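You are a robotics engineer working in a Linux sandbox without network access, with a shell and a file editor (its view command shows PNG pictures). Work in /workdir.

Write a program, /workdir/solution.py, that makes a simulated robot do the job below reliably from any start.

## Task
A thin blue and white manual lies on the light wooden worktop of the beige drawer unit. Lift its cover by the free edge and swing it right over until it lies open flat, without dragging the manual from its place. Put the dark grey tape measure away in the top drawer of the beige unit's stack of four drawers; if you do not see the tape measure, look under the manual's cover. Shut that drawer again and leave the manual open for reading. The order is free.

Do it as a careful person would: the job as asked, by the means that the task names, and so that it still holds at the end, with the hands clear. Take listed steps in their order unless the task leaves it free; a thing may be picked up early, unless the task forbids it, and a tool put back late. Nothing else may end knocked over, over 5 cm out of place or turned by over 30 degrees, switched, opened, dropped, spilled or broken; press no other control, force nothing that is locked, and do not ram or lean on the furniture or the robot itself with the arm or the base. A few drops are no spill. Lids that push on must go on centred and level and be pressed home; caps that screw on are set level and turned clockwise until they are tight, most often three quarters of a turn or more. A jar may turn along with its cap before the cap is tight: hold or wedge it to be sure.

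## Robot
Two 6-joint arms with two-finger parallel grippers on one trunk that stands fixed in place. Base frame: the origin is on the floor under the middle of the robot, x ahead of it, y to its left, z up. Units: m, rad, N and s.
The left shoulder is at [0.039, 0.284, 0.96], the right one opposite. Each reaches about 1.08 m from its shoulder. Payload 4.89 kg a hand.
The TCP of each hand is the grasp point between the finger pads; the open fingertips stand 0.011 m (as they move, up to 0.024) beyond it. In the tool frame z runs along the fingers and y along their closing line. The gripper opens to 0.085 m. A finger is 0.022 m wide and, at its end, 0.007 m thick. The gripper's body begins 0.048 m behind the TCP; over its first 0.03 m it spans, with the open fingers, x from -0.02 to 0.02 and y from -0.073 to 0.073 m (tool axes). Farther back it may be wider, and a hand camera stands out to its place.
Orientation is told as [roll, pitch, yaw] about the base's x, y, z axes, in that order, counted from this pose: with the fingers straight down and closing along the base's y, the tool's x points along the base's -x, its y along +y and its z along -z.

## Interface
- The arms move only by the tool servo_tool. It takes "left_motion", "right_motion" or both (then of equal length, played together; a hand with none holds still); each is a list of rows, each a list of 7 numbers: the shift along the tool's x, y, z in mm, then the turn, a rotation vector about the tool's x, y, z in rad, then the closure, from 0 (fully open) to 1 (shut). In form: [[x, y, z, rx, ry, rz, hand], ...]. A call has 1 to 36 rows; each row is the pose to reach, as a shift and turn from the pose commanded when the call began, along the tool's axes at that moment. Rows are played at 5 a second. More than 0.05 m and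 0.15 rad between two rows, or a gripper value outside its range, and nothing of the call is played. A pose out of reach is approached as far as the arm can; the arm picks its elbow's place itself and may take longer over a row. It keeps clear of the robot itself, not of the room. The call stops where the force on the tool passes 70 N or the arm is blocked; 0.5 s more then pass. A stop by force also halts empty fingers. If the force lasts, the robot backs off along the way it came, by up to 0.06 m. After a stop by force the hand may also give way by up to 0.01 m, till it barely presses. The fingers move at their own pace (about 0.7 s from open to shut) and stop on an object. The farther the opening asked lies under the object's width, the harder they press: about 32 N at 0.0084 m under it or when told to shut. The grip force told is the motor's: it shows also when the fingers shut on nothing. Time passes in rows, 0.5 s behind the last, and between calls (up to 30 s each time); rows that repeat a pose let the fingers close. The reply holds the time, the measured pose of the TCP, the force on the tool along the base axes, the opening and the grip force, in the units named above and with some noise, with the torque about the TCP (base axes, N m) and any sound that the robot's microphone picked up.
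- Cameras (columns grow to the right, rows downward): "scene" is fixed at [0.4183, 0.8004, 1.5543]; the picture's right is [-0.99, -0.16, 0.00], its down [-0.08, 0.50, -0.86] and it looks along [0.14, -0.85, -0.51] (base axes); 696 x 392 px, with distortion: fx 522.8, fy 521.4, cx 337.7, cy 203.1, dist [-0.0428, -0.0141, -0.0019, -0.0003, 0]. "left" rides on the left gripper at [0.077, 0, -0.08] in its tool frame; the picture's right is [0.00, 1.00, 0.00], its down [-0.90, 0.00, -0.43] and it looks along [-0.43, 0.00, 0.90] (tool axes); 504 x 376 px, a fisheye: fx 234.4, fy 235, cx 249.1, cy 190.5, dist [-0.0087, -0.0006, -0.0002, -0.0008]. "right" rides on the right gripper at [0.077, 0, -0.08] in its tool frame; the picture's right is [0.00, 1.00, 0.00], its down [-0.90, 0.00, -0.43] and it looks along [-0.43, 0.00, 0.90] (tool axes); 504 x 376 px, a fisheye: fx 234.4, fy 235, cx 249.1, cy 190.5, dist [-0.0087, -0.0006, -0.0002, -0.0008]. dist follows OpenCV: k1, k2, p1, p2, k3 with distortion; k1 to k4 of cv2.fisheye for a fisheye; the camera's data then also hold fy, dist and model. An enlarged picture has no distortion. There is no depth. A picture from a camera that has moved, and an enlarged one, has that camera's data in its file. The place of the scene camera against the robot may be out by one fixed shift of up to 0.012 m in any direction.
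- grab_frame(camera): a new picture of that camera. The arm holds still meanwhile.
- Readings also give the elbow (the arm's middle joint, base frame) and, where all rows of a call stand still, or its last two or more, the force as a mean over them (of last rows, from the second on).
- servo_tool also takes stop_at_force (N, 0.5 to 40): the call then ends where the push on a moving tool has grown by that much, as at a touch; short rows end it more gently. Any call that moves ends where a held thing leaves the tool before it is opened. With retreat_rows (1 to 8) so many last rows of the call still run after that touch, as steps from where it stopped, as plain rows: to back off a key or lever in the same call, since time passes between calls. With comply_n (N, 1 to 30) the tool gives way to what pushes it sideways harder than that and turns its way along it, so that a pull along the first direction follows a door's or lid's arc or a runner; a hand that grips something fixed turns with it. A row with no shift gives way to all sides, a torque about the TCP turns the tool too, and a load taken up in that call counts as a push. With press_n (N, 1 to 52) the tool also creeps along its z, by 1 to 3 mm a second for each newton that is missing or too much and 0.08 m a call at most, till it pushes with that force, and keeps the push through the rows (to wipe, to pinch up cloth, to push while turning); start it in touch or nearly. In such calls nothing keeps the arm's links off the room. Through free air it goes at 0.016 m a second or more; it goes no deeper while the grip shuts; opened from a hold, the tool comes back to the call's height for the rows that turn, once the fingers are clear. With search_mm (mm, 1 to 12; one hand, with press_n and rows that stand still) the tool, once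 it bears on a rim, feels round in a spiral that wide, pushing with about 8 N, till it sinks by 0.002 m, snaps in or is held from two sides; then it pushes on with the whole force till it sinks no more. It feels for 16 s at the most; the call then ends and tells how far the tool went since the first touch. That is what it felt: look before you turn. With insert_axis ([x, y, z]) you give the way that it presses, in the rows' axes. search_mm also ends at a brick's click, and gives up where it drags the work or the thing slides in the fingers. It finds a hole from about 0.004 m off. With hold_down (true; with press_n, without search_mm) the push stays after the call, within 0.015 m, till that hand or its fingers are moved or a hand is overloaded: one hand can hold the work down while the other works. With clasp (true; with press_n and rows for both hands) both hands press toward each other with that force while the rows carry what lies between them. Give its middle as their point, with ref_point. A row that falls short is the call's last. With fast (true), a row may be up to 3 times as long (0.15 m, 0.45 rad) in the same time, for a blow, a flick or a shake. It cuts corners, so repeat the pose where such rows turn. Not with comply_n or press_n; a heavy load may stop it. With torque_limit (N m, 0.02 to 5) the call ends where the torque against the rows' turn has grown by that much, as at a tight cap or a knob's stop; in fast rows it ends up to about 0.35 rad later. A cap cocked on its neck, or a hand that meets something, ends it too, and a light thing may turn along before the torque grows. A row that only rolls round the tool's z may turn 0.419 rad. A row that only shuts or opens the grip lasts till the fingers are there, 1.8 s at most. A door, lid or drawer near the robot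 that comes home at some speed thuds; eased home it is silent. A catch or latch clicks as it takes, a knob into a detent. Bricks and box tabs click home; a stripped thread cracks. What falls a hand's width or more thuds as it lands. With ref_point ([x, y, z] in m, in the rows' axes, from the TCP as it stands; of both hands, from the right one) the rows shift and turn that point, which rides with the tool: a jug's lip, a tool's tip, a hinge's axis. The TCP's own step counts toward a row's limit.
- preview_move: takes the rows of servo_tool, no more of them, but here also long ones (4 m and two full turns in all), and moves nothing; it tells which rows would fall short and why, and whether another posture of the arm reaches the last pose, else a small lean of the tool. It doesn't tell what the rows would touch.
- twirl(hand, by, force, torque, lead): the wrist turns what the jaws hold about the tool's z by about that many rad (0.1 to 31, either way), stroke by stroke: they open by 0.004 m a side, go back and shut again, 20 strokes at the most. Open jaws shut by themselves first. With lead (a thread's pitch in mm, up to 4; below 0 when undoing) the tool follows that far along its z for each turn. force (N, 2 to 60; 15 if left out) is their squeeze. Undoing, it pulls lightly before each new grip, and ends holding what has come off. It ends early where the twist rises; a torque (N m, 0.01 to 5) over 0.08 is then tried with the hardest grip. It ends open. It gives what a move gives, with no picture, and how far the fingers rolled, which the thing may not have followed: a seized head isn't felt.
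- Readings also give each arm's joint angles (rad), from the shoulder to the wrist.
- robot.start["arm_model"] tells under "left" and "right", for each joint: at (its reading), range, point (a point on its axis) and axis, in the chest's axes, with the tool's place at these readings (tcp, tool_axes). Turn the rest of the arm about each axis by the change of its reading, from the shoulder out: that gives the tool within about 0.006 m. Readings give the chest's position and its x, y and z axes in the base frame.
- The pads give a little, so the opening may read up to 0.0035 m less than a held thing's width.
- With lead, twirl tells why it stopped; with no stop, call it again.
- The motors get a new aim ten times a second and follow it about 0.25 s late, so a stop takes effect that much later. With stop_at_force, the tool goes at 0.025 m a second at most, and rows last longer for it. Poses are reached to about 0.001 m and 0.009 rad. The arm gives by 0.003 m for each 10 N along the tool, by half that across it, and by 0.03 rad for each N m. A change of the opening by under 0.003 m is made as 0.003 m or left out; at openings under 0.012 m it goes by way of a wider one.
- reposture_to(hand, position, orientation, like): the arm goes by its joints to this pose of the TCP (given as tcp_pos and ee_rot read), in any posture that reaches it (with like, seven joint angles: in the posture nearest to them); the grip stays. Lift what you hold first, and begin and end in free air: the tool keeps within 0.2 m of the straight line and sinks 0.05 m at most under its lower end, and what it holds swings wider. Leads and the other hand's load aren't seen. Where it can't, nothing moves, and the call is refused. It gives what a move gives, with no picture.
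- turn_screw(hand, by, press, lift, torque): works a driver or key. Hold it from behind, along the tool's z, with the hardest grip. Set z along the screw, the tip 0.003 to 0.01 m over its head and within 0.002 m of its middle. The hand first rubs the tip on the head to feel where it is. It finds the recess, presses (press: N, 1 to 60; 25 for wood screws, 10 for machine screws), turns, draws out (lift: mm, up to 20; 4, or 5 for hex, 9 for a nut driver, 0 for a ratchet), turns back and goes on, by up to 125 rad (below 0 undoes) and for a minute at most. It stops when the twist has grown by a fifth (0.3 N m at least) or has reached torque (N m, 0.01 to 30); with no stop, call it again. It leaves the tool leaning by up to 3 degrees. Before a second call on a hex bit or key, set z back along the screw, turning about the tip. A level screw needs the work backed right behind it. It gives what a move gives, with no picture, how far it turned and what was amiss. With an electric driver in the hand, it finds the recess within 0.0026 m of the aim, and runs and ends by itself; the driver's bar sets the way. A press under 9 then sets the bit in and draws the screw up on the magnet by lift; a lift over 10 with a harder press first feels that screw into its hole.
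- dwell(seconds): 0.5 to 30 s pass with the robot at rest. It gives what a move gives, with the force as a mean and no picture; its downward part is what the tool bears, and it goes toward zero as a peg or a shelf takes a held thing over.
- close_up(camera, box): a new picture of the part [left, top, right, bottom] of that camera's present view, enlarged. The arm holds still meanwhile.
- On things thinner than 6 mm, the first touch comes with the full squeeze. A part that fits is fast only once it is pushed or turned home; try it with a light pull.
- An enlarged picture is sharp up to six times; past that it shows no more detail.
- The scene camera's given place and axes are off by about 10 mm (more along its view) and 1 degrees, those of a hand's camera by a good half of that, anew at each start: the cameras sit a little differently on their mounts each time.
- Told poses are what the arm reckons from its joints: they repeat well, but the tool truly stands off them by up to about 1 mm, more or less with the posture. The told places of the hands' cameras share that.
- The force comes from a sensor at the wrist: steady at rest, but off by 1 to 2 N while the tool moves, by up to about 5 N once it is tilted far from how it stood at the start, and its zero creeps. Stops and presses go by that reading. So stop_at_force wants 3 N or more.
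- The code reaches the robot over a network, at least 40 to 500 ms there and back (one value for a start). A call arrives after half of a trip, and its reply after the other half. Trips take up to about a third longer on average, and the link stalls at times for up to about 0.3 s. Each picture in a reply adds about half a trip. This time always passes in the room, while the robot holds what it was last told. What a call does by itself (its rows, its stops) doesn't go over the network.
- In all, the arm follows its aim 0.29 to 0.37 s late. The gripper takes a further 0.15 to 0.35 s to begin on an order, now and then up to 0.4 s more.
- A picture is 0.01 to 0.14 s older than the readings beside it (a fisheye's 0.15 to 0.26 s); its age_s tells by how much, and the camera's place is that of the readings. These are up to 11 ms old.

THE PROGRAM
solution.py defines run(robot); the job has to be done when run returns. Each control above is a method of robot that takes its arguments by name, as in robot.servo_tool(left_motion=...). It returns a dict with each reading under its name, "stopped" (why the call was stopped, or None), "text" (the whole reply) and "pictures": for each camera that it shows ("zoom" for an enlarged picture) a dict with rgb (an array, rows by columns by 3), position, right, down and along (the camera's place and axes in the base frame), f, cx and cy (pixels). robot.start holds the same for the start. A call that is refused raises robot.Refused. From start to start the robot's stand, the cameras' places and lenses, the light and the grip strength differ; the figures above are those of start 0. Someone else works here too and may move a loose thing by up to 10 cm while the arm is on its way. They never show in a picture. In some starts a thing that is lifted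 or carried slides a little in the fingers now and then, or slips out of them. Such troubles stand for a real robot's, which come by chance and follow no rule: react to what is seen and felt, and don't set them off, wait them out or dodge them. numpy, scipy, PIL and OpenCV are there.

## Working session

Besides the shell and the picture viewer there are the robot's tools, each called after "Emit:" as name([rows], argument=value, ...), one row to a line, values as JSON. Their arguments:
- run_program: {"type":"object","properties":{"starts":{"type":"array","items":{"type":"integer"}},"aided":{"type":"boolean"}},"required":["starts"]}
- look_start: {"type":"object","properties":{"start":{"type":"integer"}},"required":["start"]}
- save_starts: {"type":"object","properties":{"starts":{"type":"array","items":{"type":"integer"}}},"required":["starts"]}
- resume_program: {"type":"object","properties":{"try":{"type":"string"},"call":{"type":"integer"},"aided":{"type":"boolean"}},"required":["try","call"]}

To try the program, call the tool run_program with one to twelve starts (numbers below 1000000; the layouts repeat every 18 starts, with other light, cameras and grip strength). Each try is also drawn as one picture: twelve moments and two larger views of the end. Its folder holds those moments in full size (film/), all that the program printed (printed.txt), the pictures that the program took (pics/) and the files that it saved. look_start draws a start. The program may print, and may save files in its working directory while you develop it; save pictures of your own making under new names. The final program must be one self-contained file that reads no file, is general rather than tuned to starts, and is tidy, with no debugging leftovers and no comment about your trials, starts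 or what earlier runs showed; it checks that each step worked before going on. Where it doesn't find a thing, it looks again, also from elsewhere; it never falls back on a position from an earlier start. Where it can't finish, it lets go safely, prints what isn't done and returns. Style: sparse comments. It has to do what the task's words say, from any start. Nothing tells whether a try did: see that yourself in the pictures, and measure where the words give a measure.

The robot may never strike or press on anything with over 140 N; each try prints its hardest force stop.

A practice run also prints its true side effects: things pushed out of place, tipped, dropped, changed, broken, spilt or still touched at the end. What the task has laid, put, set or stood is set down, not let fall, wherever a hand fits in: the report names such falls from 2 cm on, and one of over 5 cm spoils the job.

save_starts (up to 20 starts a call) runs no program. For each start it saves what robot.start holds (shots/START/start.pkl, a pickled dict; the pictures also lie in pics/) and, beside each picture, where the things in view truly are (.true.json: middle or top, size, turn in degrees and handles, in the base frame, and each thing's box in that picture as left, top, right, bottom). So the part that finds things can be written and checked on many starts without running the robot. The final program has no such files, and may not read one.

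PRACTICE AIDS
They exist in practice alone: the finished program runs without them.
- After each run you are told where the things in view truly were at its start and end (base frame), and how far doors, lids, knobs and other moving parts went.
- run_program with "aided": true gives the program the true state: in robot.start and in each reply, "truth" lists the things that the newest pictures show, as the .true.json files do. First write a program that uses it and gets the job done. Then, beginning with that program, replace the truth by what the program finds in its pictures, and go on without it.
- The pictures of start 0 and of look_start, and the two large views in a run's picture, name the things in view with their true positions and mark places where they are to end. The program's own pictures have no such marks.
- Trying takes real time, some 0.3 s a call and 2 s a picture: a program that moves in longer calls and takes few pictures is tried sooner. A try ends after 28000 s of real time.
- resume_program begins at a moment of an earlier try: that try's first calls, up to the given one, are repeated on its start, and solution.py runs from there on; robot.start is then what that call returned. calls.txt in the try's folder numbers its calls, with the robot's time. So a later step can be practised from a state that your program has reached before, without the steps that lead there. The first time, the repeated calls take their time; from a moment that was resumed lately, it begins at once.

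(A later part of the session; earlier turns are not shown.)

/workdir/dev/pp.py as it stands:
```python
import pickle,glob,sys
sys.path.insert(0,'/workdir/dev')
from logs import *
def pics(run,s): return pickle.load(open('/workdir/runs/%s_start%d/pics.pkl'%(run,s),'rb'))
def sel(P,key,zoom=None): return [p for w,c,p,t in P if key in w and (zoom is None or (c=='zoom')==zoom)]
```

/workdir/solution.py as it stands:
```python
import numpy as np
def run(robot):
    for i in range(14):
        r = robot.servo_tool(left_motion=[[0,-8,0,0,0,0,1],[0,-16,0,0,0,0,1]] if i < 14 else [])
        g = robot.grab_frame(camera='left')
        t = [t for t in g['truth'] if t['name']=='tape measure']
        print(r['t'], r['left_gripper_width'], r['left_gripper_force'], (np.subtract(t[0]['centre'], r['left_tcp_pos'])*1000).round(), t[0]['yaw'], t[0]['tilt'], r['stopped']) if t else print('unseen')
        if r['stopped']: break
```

```bash
cd /workdir && ls; ls runs 2>/dev/null | tail -50; cat dev/stress.py dev/data.py; ls -la /tmp/mt.pkl
```

```text
__pycache__
dev
pics
runs
shots
solution.py
src
start0
view
002_start0
003_start0
004_start0
005_start0
006_start0
006_start1
006_start2
007_start3
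007_start4
008_start10
008_start11
008_start12
008_start5
008_start6
008_start7
008_start8
008_start9
009_start21
010_start21
011_start22
011_start23
011_start24
011_start25
011_start26
011_start27
011_start28
011_start29
011_start30
011_start31
012_start28
013_start28
import sys; sys.path.insert(0,'/workdir/dev')
from data import *
import collections,time
N=int(sys.argv[1]); which=sys.argv[2].split(','); R=collections.defaultdict(list); bad=collections.defaultdict(list)
for s,c in cases(sys.argv[3] if len(sys.argv)>3 else None):
    o=off(s); M=Manual([*(np.array([.88,.076,.884])+o),0,32.7]); h=np.array([.691,-.16,.767])+o; t=np.array([.88,.155,.884])+o
    for k in range(N):
        rng=np.random.default_rng(s*100+k) if k else None
        V=lambda key,m=c['mount']:[View(degrade(p,rng),m) for p in c[key]]
        def rec(n,x):
            if x is None: bad[n].append((s,k))
            else: R[n].append(np.atleast_1d(x))
        if 'blue' in which:
            v=V('survey',m0)[0]; cc=v.project(M.cover().mean(0)); hit=[i for i,b in enumerate(blue_patches(v)) if ((b[0]<cc)&(cc<b[1])).all()]
            rec('blue',hit[0] if hit and hit[0]<3 else None)
        if 'manual' in which:
            m=spot_manual(V('szoom',m0)[0]); rec('spot',m and (m.pose-M.pose)*[1e3,1e3,1e3,1,1])
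            if m:
                m=fit_manual(V('szoom',m0),m)[0]; m,mt,ag=fit_manual(V('cover',m0),m,True,(30,20,12,8,5,4,3)); rec('fit',np.r_[(m.pose-M.pose)*[1e3,1e3,1e3,1,1],ag*100] if ag>.7 else None)
                rec('inplace',1 if lies_in_place(V('pre',mt)[0],m) else None)
        if 'front' in which:
            f=worktop_front(V('survey')[0],M); rec('front',f and [(f[0][0]-h[0])*1e3,heading(f[1][:,0])*10])
            if f and c['right']:
                H=stack_top_handle(V('right',m0)[0],*f); rec('stack',None if H is None else (H-h)*1e3)
                if H is not None and c['handle']:
                    hs=[measure_handle(v,H,f[1]) for v in V('handle',m0)]; rec('handle',None if any(x is None for x in hs) else (np.mean(hs,0)-h)*1e3)
        if 'tape' in which:
            for key in ('twide','tzoom','hover'):
                for v in V(key):
                    T=spot_tape(v,.884); rec('spot'+key,np.r_[(T[0]-t)[:2]*1e3,len(T)] if T else None)
                    if T:
                        q=measure_tape(v,T[0],.884); rec(key,None if q is None else (q-[*t[:2],0])*[1e3,1e3,1])
        if 'spot' in which:
            for v in V('drawer'):
                f=h*[1,1,0]+[-.278,0,.713]; p=clearest_spot(v,f,np.eye(3),(.168,.195),(-.12,.12)); rec('clear',None if p is None else (p-f)[:2]*1e3)
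for n in {**R,**bad}:
    a=np.array(R[n]); print(n,len(a),'min',a.min(0),'med',np.median(a,0),'max',a.max(0),'FAIL',len(bad[n]),bad[n][:12])
import sys,glob,re,pickle; sys.path.insert(0,'/workdir/dev')
from pp import *
exec(''.join(open('/workdir/src/%s.py'%n).read() for n in ('a_geometry','b_manual','c_things')))
np.set_printoptions(precision=1,suppress=True,linewidth=200)
m0=np.zeros(6)
def off(s): return np.array([[0,0,0],[.05,.05,0],[.05,0,0]][s%3])
def cases(runs=None):
    if runs is None:
        L=logs(); MT=pickle.load(open('/tmp/mt.pkl','rb'))
        for s in range(3,13):
            g=lambda t,z=False:[pick(L[s],t,z)[0]]
            yield s,dict(mount=MT[s][1],survey=g('surveyL'),szoom=g('surveyL',1),cover=g('cover0',1)+g('cover1',1)+g('cover2',1),right=g('surveyR'),handle=g('handle0',1)+g('handle1',1),twide=g('open'),tzoom=g('tape0',1) if s!=11 else [],hover=g('tape1'),pre=g('pregrasp'),drawer=g('drawer',1) if s not in(5,11) else [])
        del L
    for d in sorted(glob.glob('/workdir/runs/%s_start*/pics.pkl'%(runs or '0*'))):
        s=int(d.split('start')[1].split('/')[0]); P=pickle.load(open(d,'rb')); txt=open(d.replace('pics.pkl','out.txt')).read()
        m=re.findall(r'= fit_manual \[.*?\] \[(.*?)\]',txt)
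        if not m: continue
        mt=np.array(m[-1].split(),float)
        f=lambda k,z:[p for w,c,p,t in P if w.split('<')[0 if 'look_at' not in w else 2] in('look','zoom',k) and w.split('<')[1 if 'look_at' not in w else 2]==k and (c=='zoom')==z]
        yield s,dict(mount=mt,survey=f('find_manual',False)[:1],szoom=f('find_manual',True)[-1:],cover=f('measure_manual',True)[-3:],right=[p for w,c,p,t in P if c=='right' and 'find_handle' in w][:1],handle=f('measure_bar',True)[:2],twide=f('find_tape',False)[:1],tzoom=f('find_tape',True)[:1],hover=f('pick_tape',False)[:1],pre=f('pinch_cover',False)[:1],drawer=[p for w,c,p,t in P if c=='zoom' and 'find_spot' in w][:1])
def degrade(p,rng):
    if rng is None: return p
    q=dict(p); x=(p['rgb']/255.)**2.2*rng.uniform(.55,1.5)*rng.uniform(.88,1.12,3)
    x=cv2.GaussianBlur(np.clip(x,0,1)**(1/2.2),(0,0),rng.uniform(.3,1.1))*255+rng.normal(0,rng.uniform(0,4),x.shape)
    q['rgb']=np.clip(x,0,255).astype(np.uint8); return q
-rw-r--r-- 1 agent agent 2098 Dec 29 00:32 /tmp/mt.pkl
```

```bash
cd /workdir && ls runs/012_start28 runs/013_start28; cat runs/013_start28/printed.txt; tail -30 runs/013_start28/calls.txt | cut -c1-250; grep -n "right" runs/011_start28/out.txt | sed -n 1,30p | cut -c1-220
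```

```text
runs/012_start28:
calls.txt
film
film.png
printed.txt
solution.py

runs/013_start28:
calls.txt
film
film.png
printed.txt
solution.py
[0.726, -0.1081, 0.787] [-1.571, 0.0, 1.58] [2.0, -1.2, 0.1] 0.0216 0.1  None
[0.7258, -0.1381, 0.7868] [-1.571, 0.0, 1.581] [2.5, 0.1, -0.4] 0.0216 0.1  the force on the tool changed by as muc None
[0.7258, -0.138, 0.787] [-1.571, 0.0, 1.581] [2.5, -0.4, -0.2] 0.014 30.9  None
[0.7258, -0.1381, 0.787] [-1.571, 0.0, 1.581] [3.4, 5.5, -0.2] 0.014 30.9  None
[0.7258, -0.1382, 0.787] [-1.571, 0.0, 1.585] [1.9, 9.1, -0.1] 0.014 30.8  None
[0.7258, -0.1382, 0.787] [-1.571, 0.0, 1.586] [2.4, 16.2, -0.4] 0.014 31.1  None
[0.7256, -0.1382, 0.787] [-1.571, 0.0, 1.586] [7.4, 16.5, -0.3] 0.014 31.2  None
[0.7253, -0.1382, 0.7869] [-1.571, 0.0, 1.588] [10.7, 15.5, 0.0] 0.014 30.8  None
[0.7248, -0.1383, 0.7869] [-1.571, 0.0, 1.59] [15.1, 18.3, -0.1] 0.014 30.7  None
[0.724, -0.1384, 0.7871] [-1.571, -0.002, 1.59] [19.2, 17.3, -0.1] 0.014 30.2  None
[0.7237, -0.1383, 0.7871] [-1.571, -0.002, 1.592] [23.6, 17.7, 0.0] 0.014 30.7  None
[0.7229, -0.1382, 0.787] [-1.571, -0.002, 1.592] [26.1, 19.3, -0.6] 0.014 31.0  None
[0.7197, -0.1382, 0.787] [-1.571, -0.002, 1.592] [22.4, 17.2, 0.2] 0.014 30.6  None
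[0.7155, -0.1384, 0.7872] [-1.571, -0.002, 1.592] [17.8, 17.4, -0.4] 0.014 31.0  None
[0.7123, -0.1384, 0.787] [-1.571, -0.002, 1.592] [14.6, 16.0, -0.5] 0.014 30.7  None
[0.7085, -0.1385, 0.7871] [-1.571, -0.002, 1.592] [9.5, 15.2, -0.3] 0.014 30.8  None
28 45.7 s servo_tool
29 45.9 s grab_frame
30 51.0 s reposture_to
31 54.2 s servo_tool
32 54.4 s grab_frame
33 54.7 s close_up
34 59.2 s servo_tool
35 62.8 s servo_tool
36 63.0 s grab_frame
37 63.3 s close_up
38 65.3 s servo_tool
39 68.2 s servo_tool
40 69.2 s servo_tool
41 71.0 s servo_tool
42 72.7 s servo_tool
43 75.1 s servo_tool
44 77.1 s servo_tool
45 78.0 s servo_tool
46 79.0 s servo_tool
47 80.0 s servo_tool
48 80.9 s servo_tool
49 81.9 s servo_tool
50 82.9 s servo_tool
51 83.9 s servo_tool
52 84.9 s servo_tool
53 85.8 s servo_tool
54 86.8 s servo_tool
55 87.8 s servo_tool
56 88.8 s servo_tool
57 89.8 s servo_tool
36:servo right move<travel<find_handle<open_drawer<stow_tape t 45.7 [0.4199, -0.1992, 1.1496] rot [0.005, -0.26, 0.0] F [0.6, -0.1, -0.1] w 0.0853  
37:grab_ right look<find_handle<open_drawer<stow_tape 13
39:repos right reposture<open_drawer<stow_tape t 51.0 [0.5, -0.2004, 1.0499] rot [1.569, 0.0, -1.569] F [2.3, -0.7, 0.2] w 0.0853  
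40:servo right move<travel<measure_bar<open_drawer<stow_tape t 54.2 [0.5812, -0.1163, 0.7908] rot [1.569, 0.0, -1.569] F [1.6, -0.6, 0.0] w 0.0853  
41:grab_ right look<look_at<measure_bar<open_drawer<stow_tape 14
42:close right zoom<look_at<measure_bar<open_drawer<stow_tape 15
44:servo right move<travel<measure_bar<open_drawer<stow_tape t 59.2 [0.5804, -0.1161, 0.7916] rot [2.238, 1.567, -0.899] F [2.2, -0.9, -0.4] w 0.0853  
45:servo right move<travel<measure_bar<open_drawer<stow_tape t 62.8 [0.5802, -0.1164, 0.7909] rot [-1.573, -0.005, 1.574] F [2.5, -0.6, -0.1] w 0.0853  
46:grab_ right look<look_at<measure_bar<open_drawer<stow_tape 16
47:close right zoom<look_at<measure_bar<open_drawer<stow_tape 17
49:servo right move<travel<take_handle<open_drawer<stow_tape t 65.3 [0.6843, -0.1084, 0.7875] rot [-1.571, 0.002, 1.581] F [2.4, -1.0, -0.1] w 0.0307  
50:servo right move<touch<take_handle<open_drawer<stow_tape t 68.2 [0.7275, -0.1089, 0.7867] rot [-1.571, 0.002, 1.58] F [1.4, -1.0, -0.1] w 0.0307 stopped in row 3 (right hand): the force on the tool changed by as much 
51:servo right move<take_handle<open_drawer<stow_tape t 69.2 [0.7258, -0.1082, 0.7873] rot [-1.571, 0.002, 1.58] F [1.9, -1.1, 0.3] w 0.0307  
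52:servo right move<grip<take_handle<open_drawer<stow_tape t 71.0 [0.7258, -0.1081, 0.7871] rot [-1.571, 0.001, 1.581] F [1.7, -1.5, 0.1] w 0.014  
53:previ right can_reach<pull_drawer<open_drawer<stow_tape every row is in reach
54:servo right move<pull_drawer<open_drawer<stow_tape t 75.3 [0.7002, -0.1086, 0.7877] rot [-1.571, 0.002, 1.581] F [2.2, -0.9, 0.0] w 0.0 stopped in row 18 (right hand): the held thing left the tool; the commanded pose 
55:servo right move<grip<pull_drawer<open_drawer<stow_tape t 77.2 [0.7004, -0.1086, 0.7877] rot [-1.571, 0.002, 1.58] F [2.2, -1.0, -0.1] w 0.0307  
56:servo right move<grip<shut_drawer<open_drawer<stow_tape t 78.6 [0.7004, -0.1086, 0.7877] rot [-1.571, 0.002, 1.58] F [2.4, -1.1, -0.2] w 0.0307  
57:servo right move<travel<tilt_at_bar<shut_drawer<open_drawer t 79.6 [0.6973, -0.1088, 0.7876] rot [-1.571, 0.002, 1.573] F [2.9, -1.5, 0.2] w 0.0307  
58:servo right move<shut_drawer<open_drawer<stow_tape t 80.8 [0.7078, -0.1084, 0.7863] rot [-1.571, 0.002, 1.571] F [2.1, -0.7, 0.1] w 0.0307  
59:servo right move<touch<shut_drawer<open_drawer<stow_tape t 85.9 [0.7269, -0.1085, 0.7848] rot [-1.571, 0.002, 1.571] F [-2.5, -1.6, -0.2] w 0.0213 stopped in row 22 (right hand): the force on the tool changed by as mu
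60:servo right move<travel<shut_drawer<open_drawer<stow_tape t 87.2 [0.6079, -0.109, 0.7869] rot [-1.569, 0.002, 1.571] F [2.8, -1.1, -0.3] w 0.0304  
61:servo right move<travel<measure_bar<open_drawer<stow_tape t 88.9 [0.5731, -0.1175, 0.7909] rot [-1.571, 0.0, 1.578] F [2.6, -0.8, 0.2] w 0.0853  
62:grab_ right look<look_at<measure_bar<open_drawer<stow_tape 18
63:close right zoom<look_at<measure_bar<open_drawer<stow_tape 19
65:servo right move<travel<measure_bar<open_drawer<stow_tape t 93.1 [0.573, -0.1164, 0.791] rot [2.993, 1.571, -0.141] F [2.2, -1.0, -0.1] w 0.0853  
66:servo right move<travel<measure_bar<open_drawer<stow_tape t 96.6 [0.5731, -0.1163, 0.7905] rot [1.571, 0.0, -1.57] F [1.8, -1.1, 0.4] w 0.0853  
67:grab_ right look<look_at<measure_bar<open_drawer<stow_tape 20
68:close right zoom<look_at<measure_bar<open_drawer<stow_tape 21
70:servo right move<travel<measure_bar<open_drawer<stow_tape t 100.8 [0.5728, -0.1162, 0.7909] rot [-1.676, 1.569, 1.47] F [2.0, -1.2, -0.1] w 0.0853  
```

```bash
cd /workdir && sed -n '/find_handle/,$p' runs/011_start24/out.txt | cut -c1-210; (time python3 dev/stress.py 3 manual) 2>&1 | tail
```

```text
servo right move<travel<find_handle<open_drawer<stow_tape t 40.6 [0.4207, -0.2003, 1.1498] rot [-0.001, -0.26, -0.002] F [0.7, -0.9, -0.5] w 0.0851  
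grab_ right look<find_handle<open_drawer<stow_tape 13
   = stack_top_handle [ 0.6965 -0.1609  0.7633]
repos right reposture<open_drawer<stow_tape t 45.5 [0.4999, -0.1998, 1.05] rot [1.572, -0.004, -1.562] F [3.8, -2.4, -0.5] w 0.0851  
servo right move<travel<measure_bar<open_drawer<stow_tape t 47.6 [0.536, -0.1611, 0.7784] rot [1.572, 0.007, -1.565] F [3.2, -1.9, -0.4] w 0.0851  
grab_ right look<look_at<measure_bar<open_drawer<stow_tape 14
close right zoom<look_at<measure_bar<open_drawer<stow_tape 15
   = measure_handle [ 0.7015 -0.1586  0.7687]
servo right move<travel<measure_bar<open_drawer<stow_tape t 51.3 [0.5364, -0.162, 0.7784] rot [-1.461, 1.567, 1.688] F [3.1, -2.8, -1.0] w 0.0851  
servo right move<travel<measure_bar<open_drawer<stow_tape t 54.7 [0.5362, -0.1622, 0.7786] rot [-1.571, 0.0, 1.579] F [3.0, -2.1, -1.1] w 0.0851  
grab_ right look<look_at<measure_bar<open_drawer<stow_tape 16
close right zoom<look_at<measure_bar<open_drawer<stow_tape 17
   = measure_handle [ 0.7018 -0.1601  0.7655]
servo right move<travel<take_handle<open_drawer<stow_tape t 56.8 [0.627, -0.1594, 0.7867] rot [-1.567, 0.002, 1.576] F [3.1, -2.8, -0.5] w 0.0304  
servo right move<touch<take_handle<open_drawer<stow_tape t 59.9 [0.6773, -0.1601, 0.7863] rot [-1.567, 0.002, 1.576] F [3.1, -1.8, -1.1] w 0.0304 stopped in row 3 (right hand): the force on the tool changed by 
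servo right move<take_handle<open_drawer<stow_tape t 60.7 [0.6759, -0.1592, 0.7864] rot [-1.567, 0.002, 1.576] F [3.3, -2.3, -1.1] w 0.0304  
servo right move<grip<take_handle<open_drawer<stow_tape t 62.6 [0.676, -0.1596, 0.7869] rot [-1.569, 0.001, 1.576] F [2.8, -2.2, 1.8] w 0.0139  
previ right can_reach<pull_drawer<open_drawer<stow_tape every row is in reach
servo right move<pull_drawer<open_drawer<stow_tape t 67.5 [0.6475, -0.1593, 0.7871] rot [-1.568, 0.0, 1.576] F [7.9, -2.3, -1.0] w 0.0139  
previ right can_reach<pull_drawer<open_drawer<stow_tape every row is in reach
servo right move<pull_drawer<open_drawer<stow_tape t 69.5 [0.5968, -0.1594, 0.787] rot [-1.567, 0.0, 1.578] F [7.4, -1.2, -0.7] w 0.0139  
previ right can_reach<pull_drawer<open_drawer<stow_tape every row is in reach
servo right move<pull_drawer<open_drawer<stow_tape t 71.4 [0.5469, -0.1595, 0.787] rot [-1.567, 0.0, 1.578] F [7.6, 1.0, -1.2] w 0.0139  
previ right can_reach<pull_drawer<open_drawer<stow_tape every row is in reach
servo right move<pull_drawer<open_drawer<stow_tape t 73.4 [0.4967, -0.1597, 0.7869] rot [-1.567, 0.0, 1.578] F [7.0, -0.8, -0.7] w 0.0139  
previ right can_reach<pull_drawer<open_drawer<stow_tape right hand would fall short: row 2 (row 2: the arm would meet the robot's body; short by 0.028 m and 0.0 rad; 
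servo right move<grip<pull_drawer<open_drawer<stow_tape t 75.5 [0.4966, -0.1597, 0.7869] rot [-1.567, 0.0, 1.578] F [3.6, -2.2, -0.9] w 0.0307  
servo right move<travel<tilt_at_bar<pull_drawer<open_drawer t 76.7 [0.4927, -0.16, 0.7904] rot [-1.344, 0.0, 1.58] F [3.2, -2.2, -0.8] w 0.0307  
servo right move<grip<pull_drawer<open_drawer<stow_tape t 78.4 [0.4929, -0.1597, 0.7913] rot [-1.349, -0.002, 1.579] F [2.6, -2.0, 1.5] w 0.0155  
previ right can_reach<pull_drawer<open_drawer<stow_tape every row is in reach
servo right move<pull_drawer<open_drawer<stow_tape t 80.3 [0.4448, -0.1599, 0.7913] rot [-1.352, -0.002, 1.579] F [6.9, -1.6, 1.0] w 0.0155  
previ right can_reach<pull_drawer<open_drawer<stow_tape every row is in reach
servo right move<pull_drawer<open_drawer<stow_tape t 82.3 [0.3947, -0.16, 0.7912] rot [-1.351, -0.002, 1.579] F [6.8, -0.4, -1.3] w 0.0155  
servo right move<grip<pull_drawer<open_drawer<stow_tape t 84.4 [0.3945, -0.16, 0.7912] rot [-1.352, -0.002, 1.579] F [3.1, -2.1, -0.9] w 0.0314  
servo left move<travel<look_into_drawer<find_spot<stow_tape t 88.1 [0.5922, -0.2098, 1.0227] rot [-0.002, 0.002, 0.003] F [0.2, 0.0, -0.1] w 0.0851  
grab_ left look<look_at<look_into_drawer<find_spot<stow_tape 18
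close left zoom<look_at<look_into_drawer<find_spot<stow_tape 19
   = clearest_spot [ 0.5801 -0.2723  0.7131]
servo left move<travel<find_tape<stow_tape t 92.0 [0.8201, 0.1159, 1.0843] rot [0.002, -0.262, -0.002] F [0.5, -0.3, 0.1] w 0.0851  
grab_ left look<find_tape<stow_tape 20
   = spot_tape [array([0.8812, 0.1561, 0.9133])]
close left zoom<find_tape<stow_tape 21
   = measure_tape [0.8799 0.156  0.9704]
servo left move<travel<pick_tape<stow_tape t 93.8 [0.8578, 0.1554, 0.9704] rot [0.002, -0.349, 0.012] F [0.0, 0.2, 1.0] w 0.0851  
grab_ left look<pick_tape<stow_tape 22
   = spot_tape [array([0.8842, 0.1553, 0.9133])]
   = measure_tape [0.8802 0.1559 1.3296]
servo left move<pick_tape<stow_tape t 97.2 [0.88, 0.156, 0.9094] rot [0.004, -0.349, 0.012] F [0.1, 0.2, 0.3] w 0.0851  
servo left move<grip<pick_tape<stow_tape t 99.0 [0.88, 0.1561, 0.9093] rot [0.003, -0.349, 0.014] F [0.8, 0.5, 0.2] w 0.0601  
servo left move<pick_tape<stow_tape t 100.7 [0.8802, 0.156, 0.9496] rot [0.002, -0.349, 0.016] F [0.0, 0.4, -1.7] w 0.0601  
servo left move<set_in_drawer<stow_tape t 107.4 [0.5811, -0.2726, 0.7887] rot [-0.002, -0.351, 0.01] F [0.3, 0.2, -1.5] w 0.0601  
servo left move<touch<set_in_drawer<stow_tape t 110.4 [0.5812, -0.273, 0.7387] rot [-0.002, -0.351, 0.01] F [-0.2, 0.0, -0.2] w 0.0601 stopped in row 4 (left hand): the force on the tool changed by as much as w
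servo left move<grip<set_in_drawer<stow_tape t 112.1 [0.5812, -0.273, 0.7387] rot [-0.002, -0.351, 0.01] F [0.1, 0.0, 0.7] w 0.0766  
servo left move<travel<set_in_drawer<stow_tape t 114.0 [0.5806, -0.2727, 0.9581] rot [-0.002, -0.351, 0.01] F [0.5, 0.1, 0.1] w 0.0766  
servo left move<travel<look_into_drawer<tape_in_drawer<stow_tape t 115.4 [0.5916, -0.21, 1.0238] rot [-0.002, -0.004, 0.0] F [0.2, 0.1, -0.4] w 0.0851  
grab_ left look<look_at<look_into_drawer<tape_in_drawer<stow_tape 23
close left zoom<look_at<look_into_drawer<tape_in_drawer<stow_tape 24
   = spot_tape [array([ 0.5817, -0.2727,  0.7431])]
servo left move<travel<lies_open<check_manual t 118.3 [0.8204, 0.1071, 1.0833] rot [0.002, -0.255, 0.003] F [0.2, -0.3, 0.0] w 0.0851  
grab_ left look<look_at<lies_open<check_manual 25
close left zoom<look_at<lies_open<check_manual 26
   = fit_manual [  0.8796   0.0777   0.8862  -0.3279 178.7439] [-0.0051 -0.001  -0.0026  0.0149  0.0131  0.0075] 1.0
servo right move<grip<shut_drawer t 119.9 [0.3945, -0.16, 0.7912] rot [-1.352, -0.002, 1.579] F [2.5, -2.1, -1.4] w 0.0314  
servo right move<shut_drawer t 121.4 [0.4079, -0.1599, 0.7914] rot [-1.354, -0.002, 1.578] F [-1.6, -2.5, -0.7] w 0.0314  
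servo right move<shut_drawer t 125.4 [0.5773, -0.1594, 0.7927] rot [-1.352, -0.002, 1.578] F [-0.8, -2.9, -1.7] w 0.0314  
servo right move<travel<tilt_at_bar<shut_drawer t 126.5 [0.5753, -0.1584, 0.7896] rot [-1.574, -0.005, 1.576] F [3.2, -2.2, -0.7] w 0.0314  
servo right move<shut_drawer t 129.4 [0.6568, -0.1591, 0.7875] rot [-1.576, 0.005, 1.578] F [-0.8, -1.6, 0.1] w 0.0314  
servo right move<touch<shut_drawer t 134.2 [0.6771, -0.1599, 0.7868] rot [-1.576, 0.003, 1.576] F [2.7, -1.7, -0.6] w 0.0304 stopped in row 21 (right hand): the force on the tool changed by as much as was asked
servo right move<travel<shut_drawer t 135.5 [0.5569, -0.1607, 0.7874] rot [-1.576, 0.002, 1.578] F [3.5, -2.5, -0.7] w 0.0304  
spot 63 min [ -9.2 -13.4 -18.6  -1.   -1.5] med [ 8.4 -0.3 -6.6  0.1 -0.1] max [21.3 12.7  6.8  1.1  0.8] FAIL 0 []
fit 63 min [-1.3 -1.8 -1.6 -0.4 -0.3 82.1] med [ 0.3  0.3 -0.2 -0.   0.2 85. ] max [ 2.6  2.3  1.3  0.3  0.6 86.2] FAIL 0 []
inplace 63 min [1] med [1.] max [1] FAIL 0 []

real	1m7.513s
user	1m4.011s
sys	0m1.135s
```

```bash
cd /workdir && cat runs/013_start28/solution.py; cat runs/012_start28/printed.txt; sed -n '/set_in_drawer/,$p' runs/011_start29/out.txt | cut -c1-330 | head -30; sed -n '/pick_tape/,$p' runs/011_start25/out.txt | cut -c1-300 | head -40
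```

```text
import numpy as np
def run(robot):
    def go(rows, **k):
        r = robot.servo_tool(right_motion=rows, **k)
        print(r['right_tcp_pos'], r['right_ee_rot'], r['right_force'], r['right_gripper_width'], r['right_gripper_force'], (r['stopped'] or '')[30:70], r.get('heard'))
        return r
    go([[0,0,0,0,0,0,.74]]*3)
    go([[20,0,0,0,0,0,.74],[40,0,0,0,0,0,.74]], stop_at_force=5)
    go([[0,0,0,0,0,0,1]]*3)
    for i in range(3): go([[2,0,0,0,0,0,1]])
    for i in range(12):
        r = go([[0,0,-2,0,0,0,1]])
        if r['stopped'] or r['right_tcp_pos'][0] < .712: break
[0.726, -0.1081, 0.787] [1.7, -1.5, 0.1] 0.014 31.6
[0.7258, -0.1081, 0.787] [6.6, -1.0, 0.0] [0.02, -0.14, 0.24] 0.014 31.0 None
[0.7255, -0.1081, 0.787] [10.0, 0.4, 0.3] [0.06, -0.04, 0.28] 0.014 30.7 None
[0.7248, -0.108, 0.7872] [14.9, 0.8, 0.1] [0.01, 0.09, 0.1] 0.014 30.6 None
[0.7244, -0.1081, 0.7872] [18.5, -0.1, 0.1] [0.0, 0.04, 0.22] 0.014 31.0 None
[0.7237, -0.108, 0.7873] [21.5, 1.6, 0.2] [-0.01, 0.09, 0.25] 0.014 31.0 None
[0.7225, -0.1083, 0.787] [25.0, 1.5, 0.1] [0.01, 0.11, 0.2] 0.014 30.8 None
[0.7207, -0.1085, 0.7872] [25.2, 1.7, 0.2] [0.01, 0.1, 0.16] 0.014 31.3 None
[0.7185, -0.1087, 0.7872] [25.2, 1.5, -0.1] [0.0, 0.07, 0.13] 0.014 30.9 None
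[0.7163, -0.1089, 0.7872] [25.3, 1.0, -0.1] [0.02, 0.07, 0.12] 0.014 30.3 None
[0.7146, -0.1088, 0.7872] [24.9, -0.5, 0.1] [0.02, 0.1, 0.11] 0.014 30.6 None
[0.7129, -0.1088, 0.787] [25.1, -0.5, 0.5] [0.01, 0.18, 0.11] 0.014 30.4 None
[0.7023, -0.1083, 0.7869] [2.3, -0.6, 0.7] [0.01, 0.07, 0.1] 0.0 25.0 stopped in row 1 (right hand): the held thing left the tool; the commanded pose is now the measured one
servo left move<set_in_drawer<stow_tape t 115.8 [0.6309, -0.2588, 0.8898] rot [0.004, -0.347, 0.002] F [0.1, 0.1, 0.2] w 0.0456 stopped in row 25 (left hand): the held thing left the tool; the commanded pose is now the thud
servo left move<touch<let_go<stow_tape t 121.7 [0.6305, -0.2588, 0.7691] rot [0.002, -0.349, 0.002] F [-0.6, 0.3, 1.7] w 0.0 stopped in row 7 (left hand): the force on the tool changed by as much as was asked; the c 
servo left move<grip<let_go<stow_tape t 123.9 [0.6304, -0.2587, 0.769] rot [0.002, -0.347, 0.002] F [-0.3, 0.5, 0.4] w 0.0768  
servo left move<let_go<stow_tape t 126.1 [0.6304, -0.2583, 1.0288] rot [0.002, -0.347, 0.002] F [-0.1, 0.3, -0.4] w 0.0768  
servo left move<travel<find_tape<stow_tape t 129.3 [0.8708, 0.116, 1.083] rot [-0.002, -0.262, -0.004] F [-0.8, -0.2, 0.2] w 0.085  
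grab_ left look<find_tape<stow_tape 23
   = spot_tape []
servo left move<travel<find_tape<stow_tape t 131.5 [0.7515, -0.0442, 1.1032] rot [0.002, -0.266, -0.002] F [-0.3, 1.0, 0.1] w 0.085  
grab_ left look<find_tape<stow_tape 24
   = spot_tape []
servo left move<travel<find_tape<stow_tape t 134.3 [0.7697, 0.2753, 1.1029] rot [-0.002, -0.265, 0.005] F [-0.4, -0.3, 0.0] w 0.085  
grab_ left look<find_tape<stow_tape 25
   = spot_tape []
servo left move<travel<find_tape<stow_tape t 137.1 [0.8784, 0.043, 1.1021] rot [0.002, -0.264, 0.005] F [0.0, -0.1, 0.0] w 0.085  
servo left move<travel<lies_open<check_manual t 138.3 [0.871, 0.1052, 1.0833] rot [-0.002, -0.265, -0.004] F [-0.8, 0.1, 0.6] w 0.085  
grab_ left look<look_at<lies_open<check_manual 26
close left zoom<look_at<lies_open<check_manual 27
   = fit_manual [  0.9304   0.0742   0.8861   0.232  178.2531] [ 0.0052 -0.0003  0.0081  0.0001  0.0006 -0.0044] 1.0
servo right move<grip<shut_drawer t 140.5 [0.4439, -0.1597, 0.7915] rot [-1.344, 0.004, 1.571] F [0.8, 3.3, -0.5] w 0.0304  
servo right move<shut_drawer t 142.1 [0.4575, -0.1599, 0.7916] rot [-1.346, 0.004, 1.569] F [-3.1, 0.9, -0.8] w 0.03  
servo right move<shut_drawer t 146.5 [0.6291, -0.1591, 0.7914] rot [-1.346, 0.002, 1.571] F [-2.4, 2.2, 0.4] w 0.0304  
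servo right move<travel<tilt_at_bar<shut_drawer t 147.7 [0.6263, -0.1592, 0.7876] rot [-1.567, 0.002, 1.569] F [0.8, 3.2, -0.8] w 0.0304  
servo right move<shut_drawer t 150.7 [0.7069, -0.1601, 0.787] rot [-1.571, 0.005, 1.572] F [-2.8, 4.8, -0.5] w 0.03  
servo right move<touch<shut_drawer t 155.6 [0.7283, -0.16, 0.7864] rot [-1.571, 0.004, 1.571] F [-1.7, 3.4, -1.2] w 0.0304 stopped in row 21 (right hand): the force on the tool changed by as much as was asked; the thud
servo right move<travel<shut_drawer t 157.0 [0.6085, -0.1604, 0.7874] rot [-1.569, 0.004, 1.572] F [0.6, 3.4, -0.9] w 0.0304  
servo left move<travel<pick_tape<stow_tape t 102.5 [0.9091, 0.2061, 0.9711] rot [-0.002, -0.347, 0.0] F [1.2, -0.8, -0.1] w 0.0852  
grab_ left look<pick_tape<stow_tape 22
   = spot_tape [array([0.9333, 0.2061, 0.9143])]
   = measure_tape [ 0.932   0.2066 -1.4542]
servo left move<pick_tape<stow_tape t 106.2 [0.9325, 0.2066, 0.9097] rot [-0.002, -0.345, 0.0] F [0.3, 0.0, 1.1] w 0.0852  
servo left move<grip<pick_tape<stow_tape t 108.2 [0.9324, 0.2065, 0.9097] rot [-0.002, -0.347, 0.004] F [1.0, -0.7, 0.8] w 0.06  
servo left move<pick_tape<stow_tape t 109.9 [0.9324, 0.2063, 0.9499] rot [-0.002, -0.347, 0.004] F [1.7, -0.4, -0.4] w 0.0492 stopped in row 5 (left hand): the held thing left the tool; the commanded pose is now the  
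servo left move<touch<let_go<stow_tape t 111.4 [0.9323, 0.2063, 0.9404] rot [-0.002, -0.347, 0.004] F [1.1, -0.5, 0.3] w 0.0 stopped in row 1 (left hand): the force on the tool changed by as much as was asked; the c 
servo left move<grip<let_go<stow_tape t 113.8 [0.9324, 0.2062, 0.9404] rot [-0.002, -0.347, 0.004] F [1.4, -0.3, 0.5] w 0.0764  
servo left move<let_go<stow_tape t 115.2 [0.9321, 0.2062, 1.0302] rot [-0.002, -0.346, 0.004] F [1.7, 0.4, -0.8] w 0.0764  
servo left move<travel<find_tape<stow_tape t 116.6 [0.8715, 0.1672, 1.0844] rot [0.0, -0.264, 0.004] F [1.7, 0.0, -0.7] w 0.0852  
grab_ left look<find_tape<stow_tape 23
   = spot_tape [array([0.932 , 0.2068, 0.9143])]
close left zoom<find_tape<stow_tape 24
   = measure_tape [ 0.932   0.2078 -1.1582]
servo left move<travel<pick_tape<stow_tape t 118.8 [0.9094, 0.2079, 0.9717] rot [0.0, -0.347, -0.023] F [1.2, 0.0, 1.1] w 0.0852  
grab_ left look<pick_tape<stow_tape 25
   = spot_tape [array([0.9334, 0.207 , 0.9143])]
   = measure_tape [ 0.9318  0.2077 -2.6082]
servo left move<pick_tape<stow_tape t 122.5 [0.9317, 0.2082, 0.9099] rot [0.002, -0.347, -0.023] F [0.6, 0.3, 0.5] w 0.0852  
servo left move<grip<pick_tape<stow_tape t 124.8 [0.9316, 0.2081, 0.9102] rot [0.0, -0.347, -0.021] F [0.0, -0.2, 1.1] w 0.06  
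servo left move<pick_tape<stow_tape t 126.6 [0.932, 0.208, 0.9494] rot [0.0, -0.347, -0.023] F [1.1, -0.6, -2.0] w 0.06  
servo left move<set_in_drawer<stow_tape t 128.6 [0.8777, 0.071, 0.9499] rot [0.002, -0.351, -0.012] F [1.7, 0.0, 0.5] w 0.0108 stopped in row 7 (left hand): the held thing left the tool; the commanded pose is now the  
servo left move<grip<let_go<stow_tape t 130.8 [0.8778, 0.0715, 0.9497] rot [0.002, -0.351, -0.012] F [1.6, -0.5, 0.6] w 0.0768  
servo left move<let_go<stow_tape t 132.2 [0.8777, 0.0716, 1.0305] rot [0.002, -0.351, -0.012] F [1.3, -0.4, -0.1] w 0.0768  
servo left move<travel<find_tape<stow_tape t 134.5 [0.8712, 0.1662, 1.0842] rot [-0.003, -0.262, -0.004] F [1.3, 0.0, 0.3] w 0.0852  
grab_ left look<find_tape<stow_tape 26
   = spot_tape [array([0.906 , 0.137 , 0.9143])]
close left zoom<find_tape<stow_tape 27
   = measure_tape [ 0.9065  0.138  -2.8053]
servo left move<travel<pick_tape<stow_tape t 137.4 [0.885, 0.1399, 0.9716] rot [-0.002, -0.346, -0.047] F [0.7, -0.1, 0.3] w 0.0852  
grab_ left look<pick_tape<stow_tape 28
   = spot_tape [array([0.9086, 0.1369, 0.9143])]
   = measure_tape [ 0.9064  0.1371 -3.8919]
servo left move<pick_tape<stow_tape t 141.1 [0.9068, 0.1379, 0.9097] rot [-0.002, -0.346, -0.047] F [0.9, -0.7, 1.0] w 0.0852  
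servo left move<grip<pick_tape<stow_tape t 143.8 [0.9068, 0.1379, 0.9101] rot [0.002, -0.349, -0.048] F [1.0, -0.4, 0.4] w 0.0608  
servo left move<pick_tape<stow_tape t 145.6 [0.9067, 0.1382, 0.9497] rot [0.002, -0.349, -0.049] F [1.1, 0.0, -2.3] w 0.0608  
servo left move<set_in_drawer<stow_tape t 151.8 [0.6292, -0.2132, 0.7887] rot [0.002, -0.351, 0.005] F [1.3, -0.6, -1.0] w 0.0608  
servo left move<touch<set_in_drawer<stow_tape t 154.9 [0.6303, -0.2129, 0.7384] rot [0.003, -0.351, 0.005] F [1.4, -0.5, -0.6] w 0.0604 stopped in row 4 (left hand): the force on the tool changed by as much as was asked; the c 
servo left move<grip<set_in_drawer<stow_tape t 156.7 [0.6304, -0.2128, 0.7385] rot [0.003, -0.351, 0.005] F [1.0, -0.7, 0.6] w 0.0768  
```

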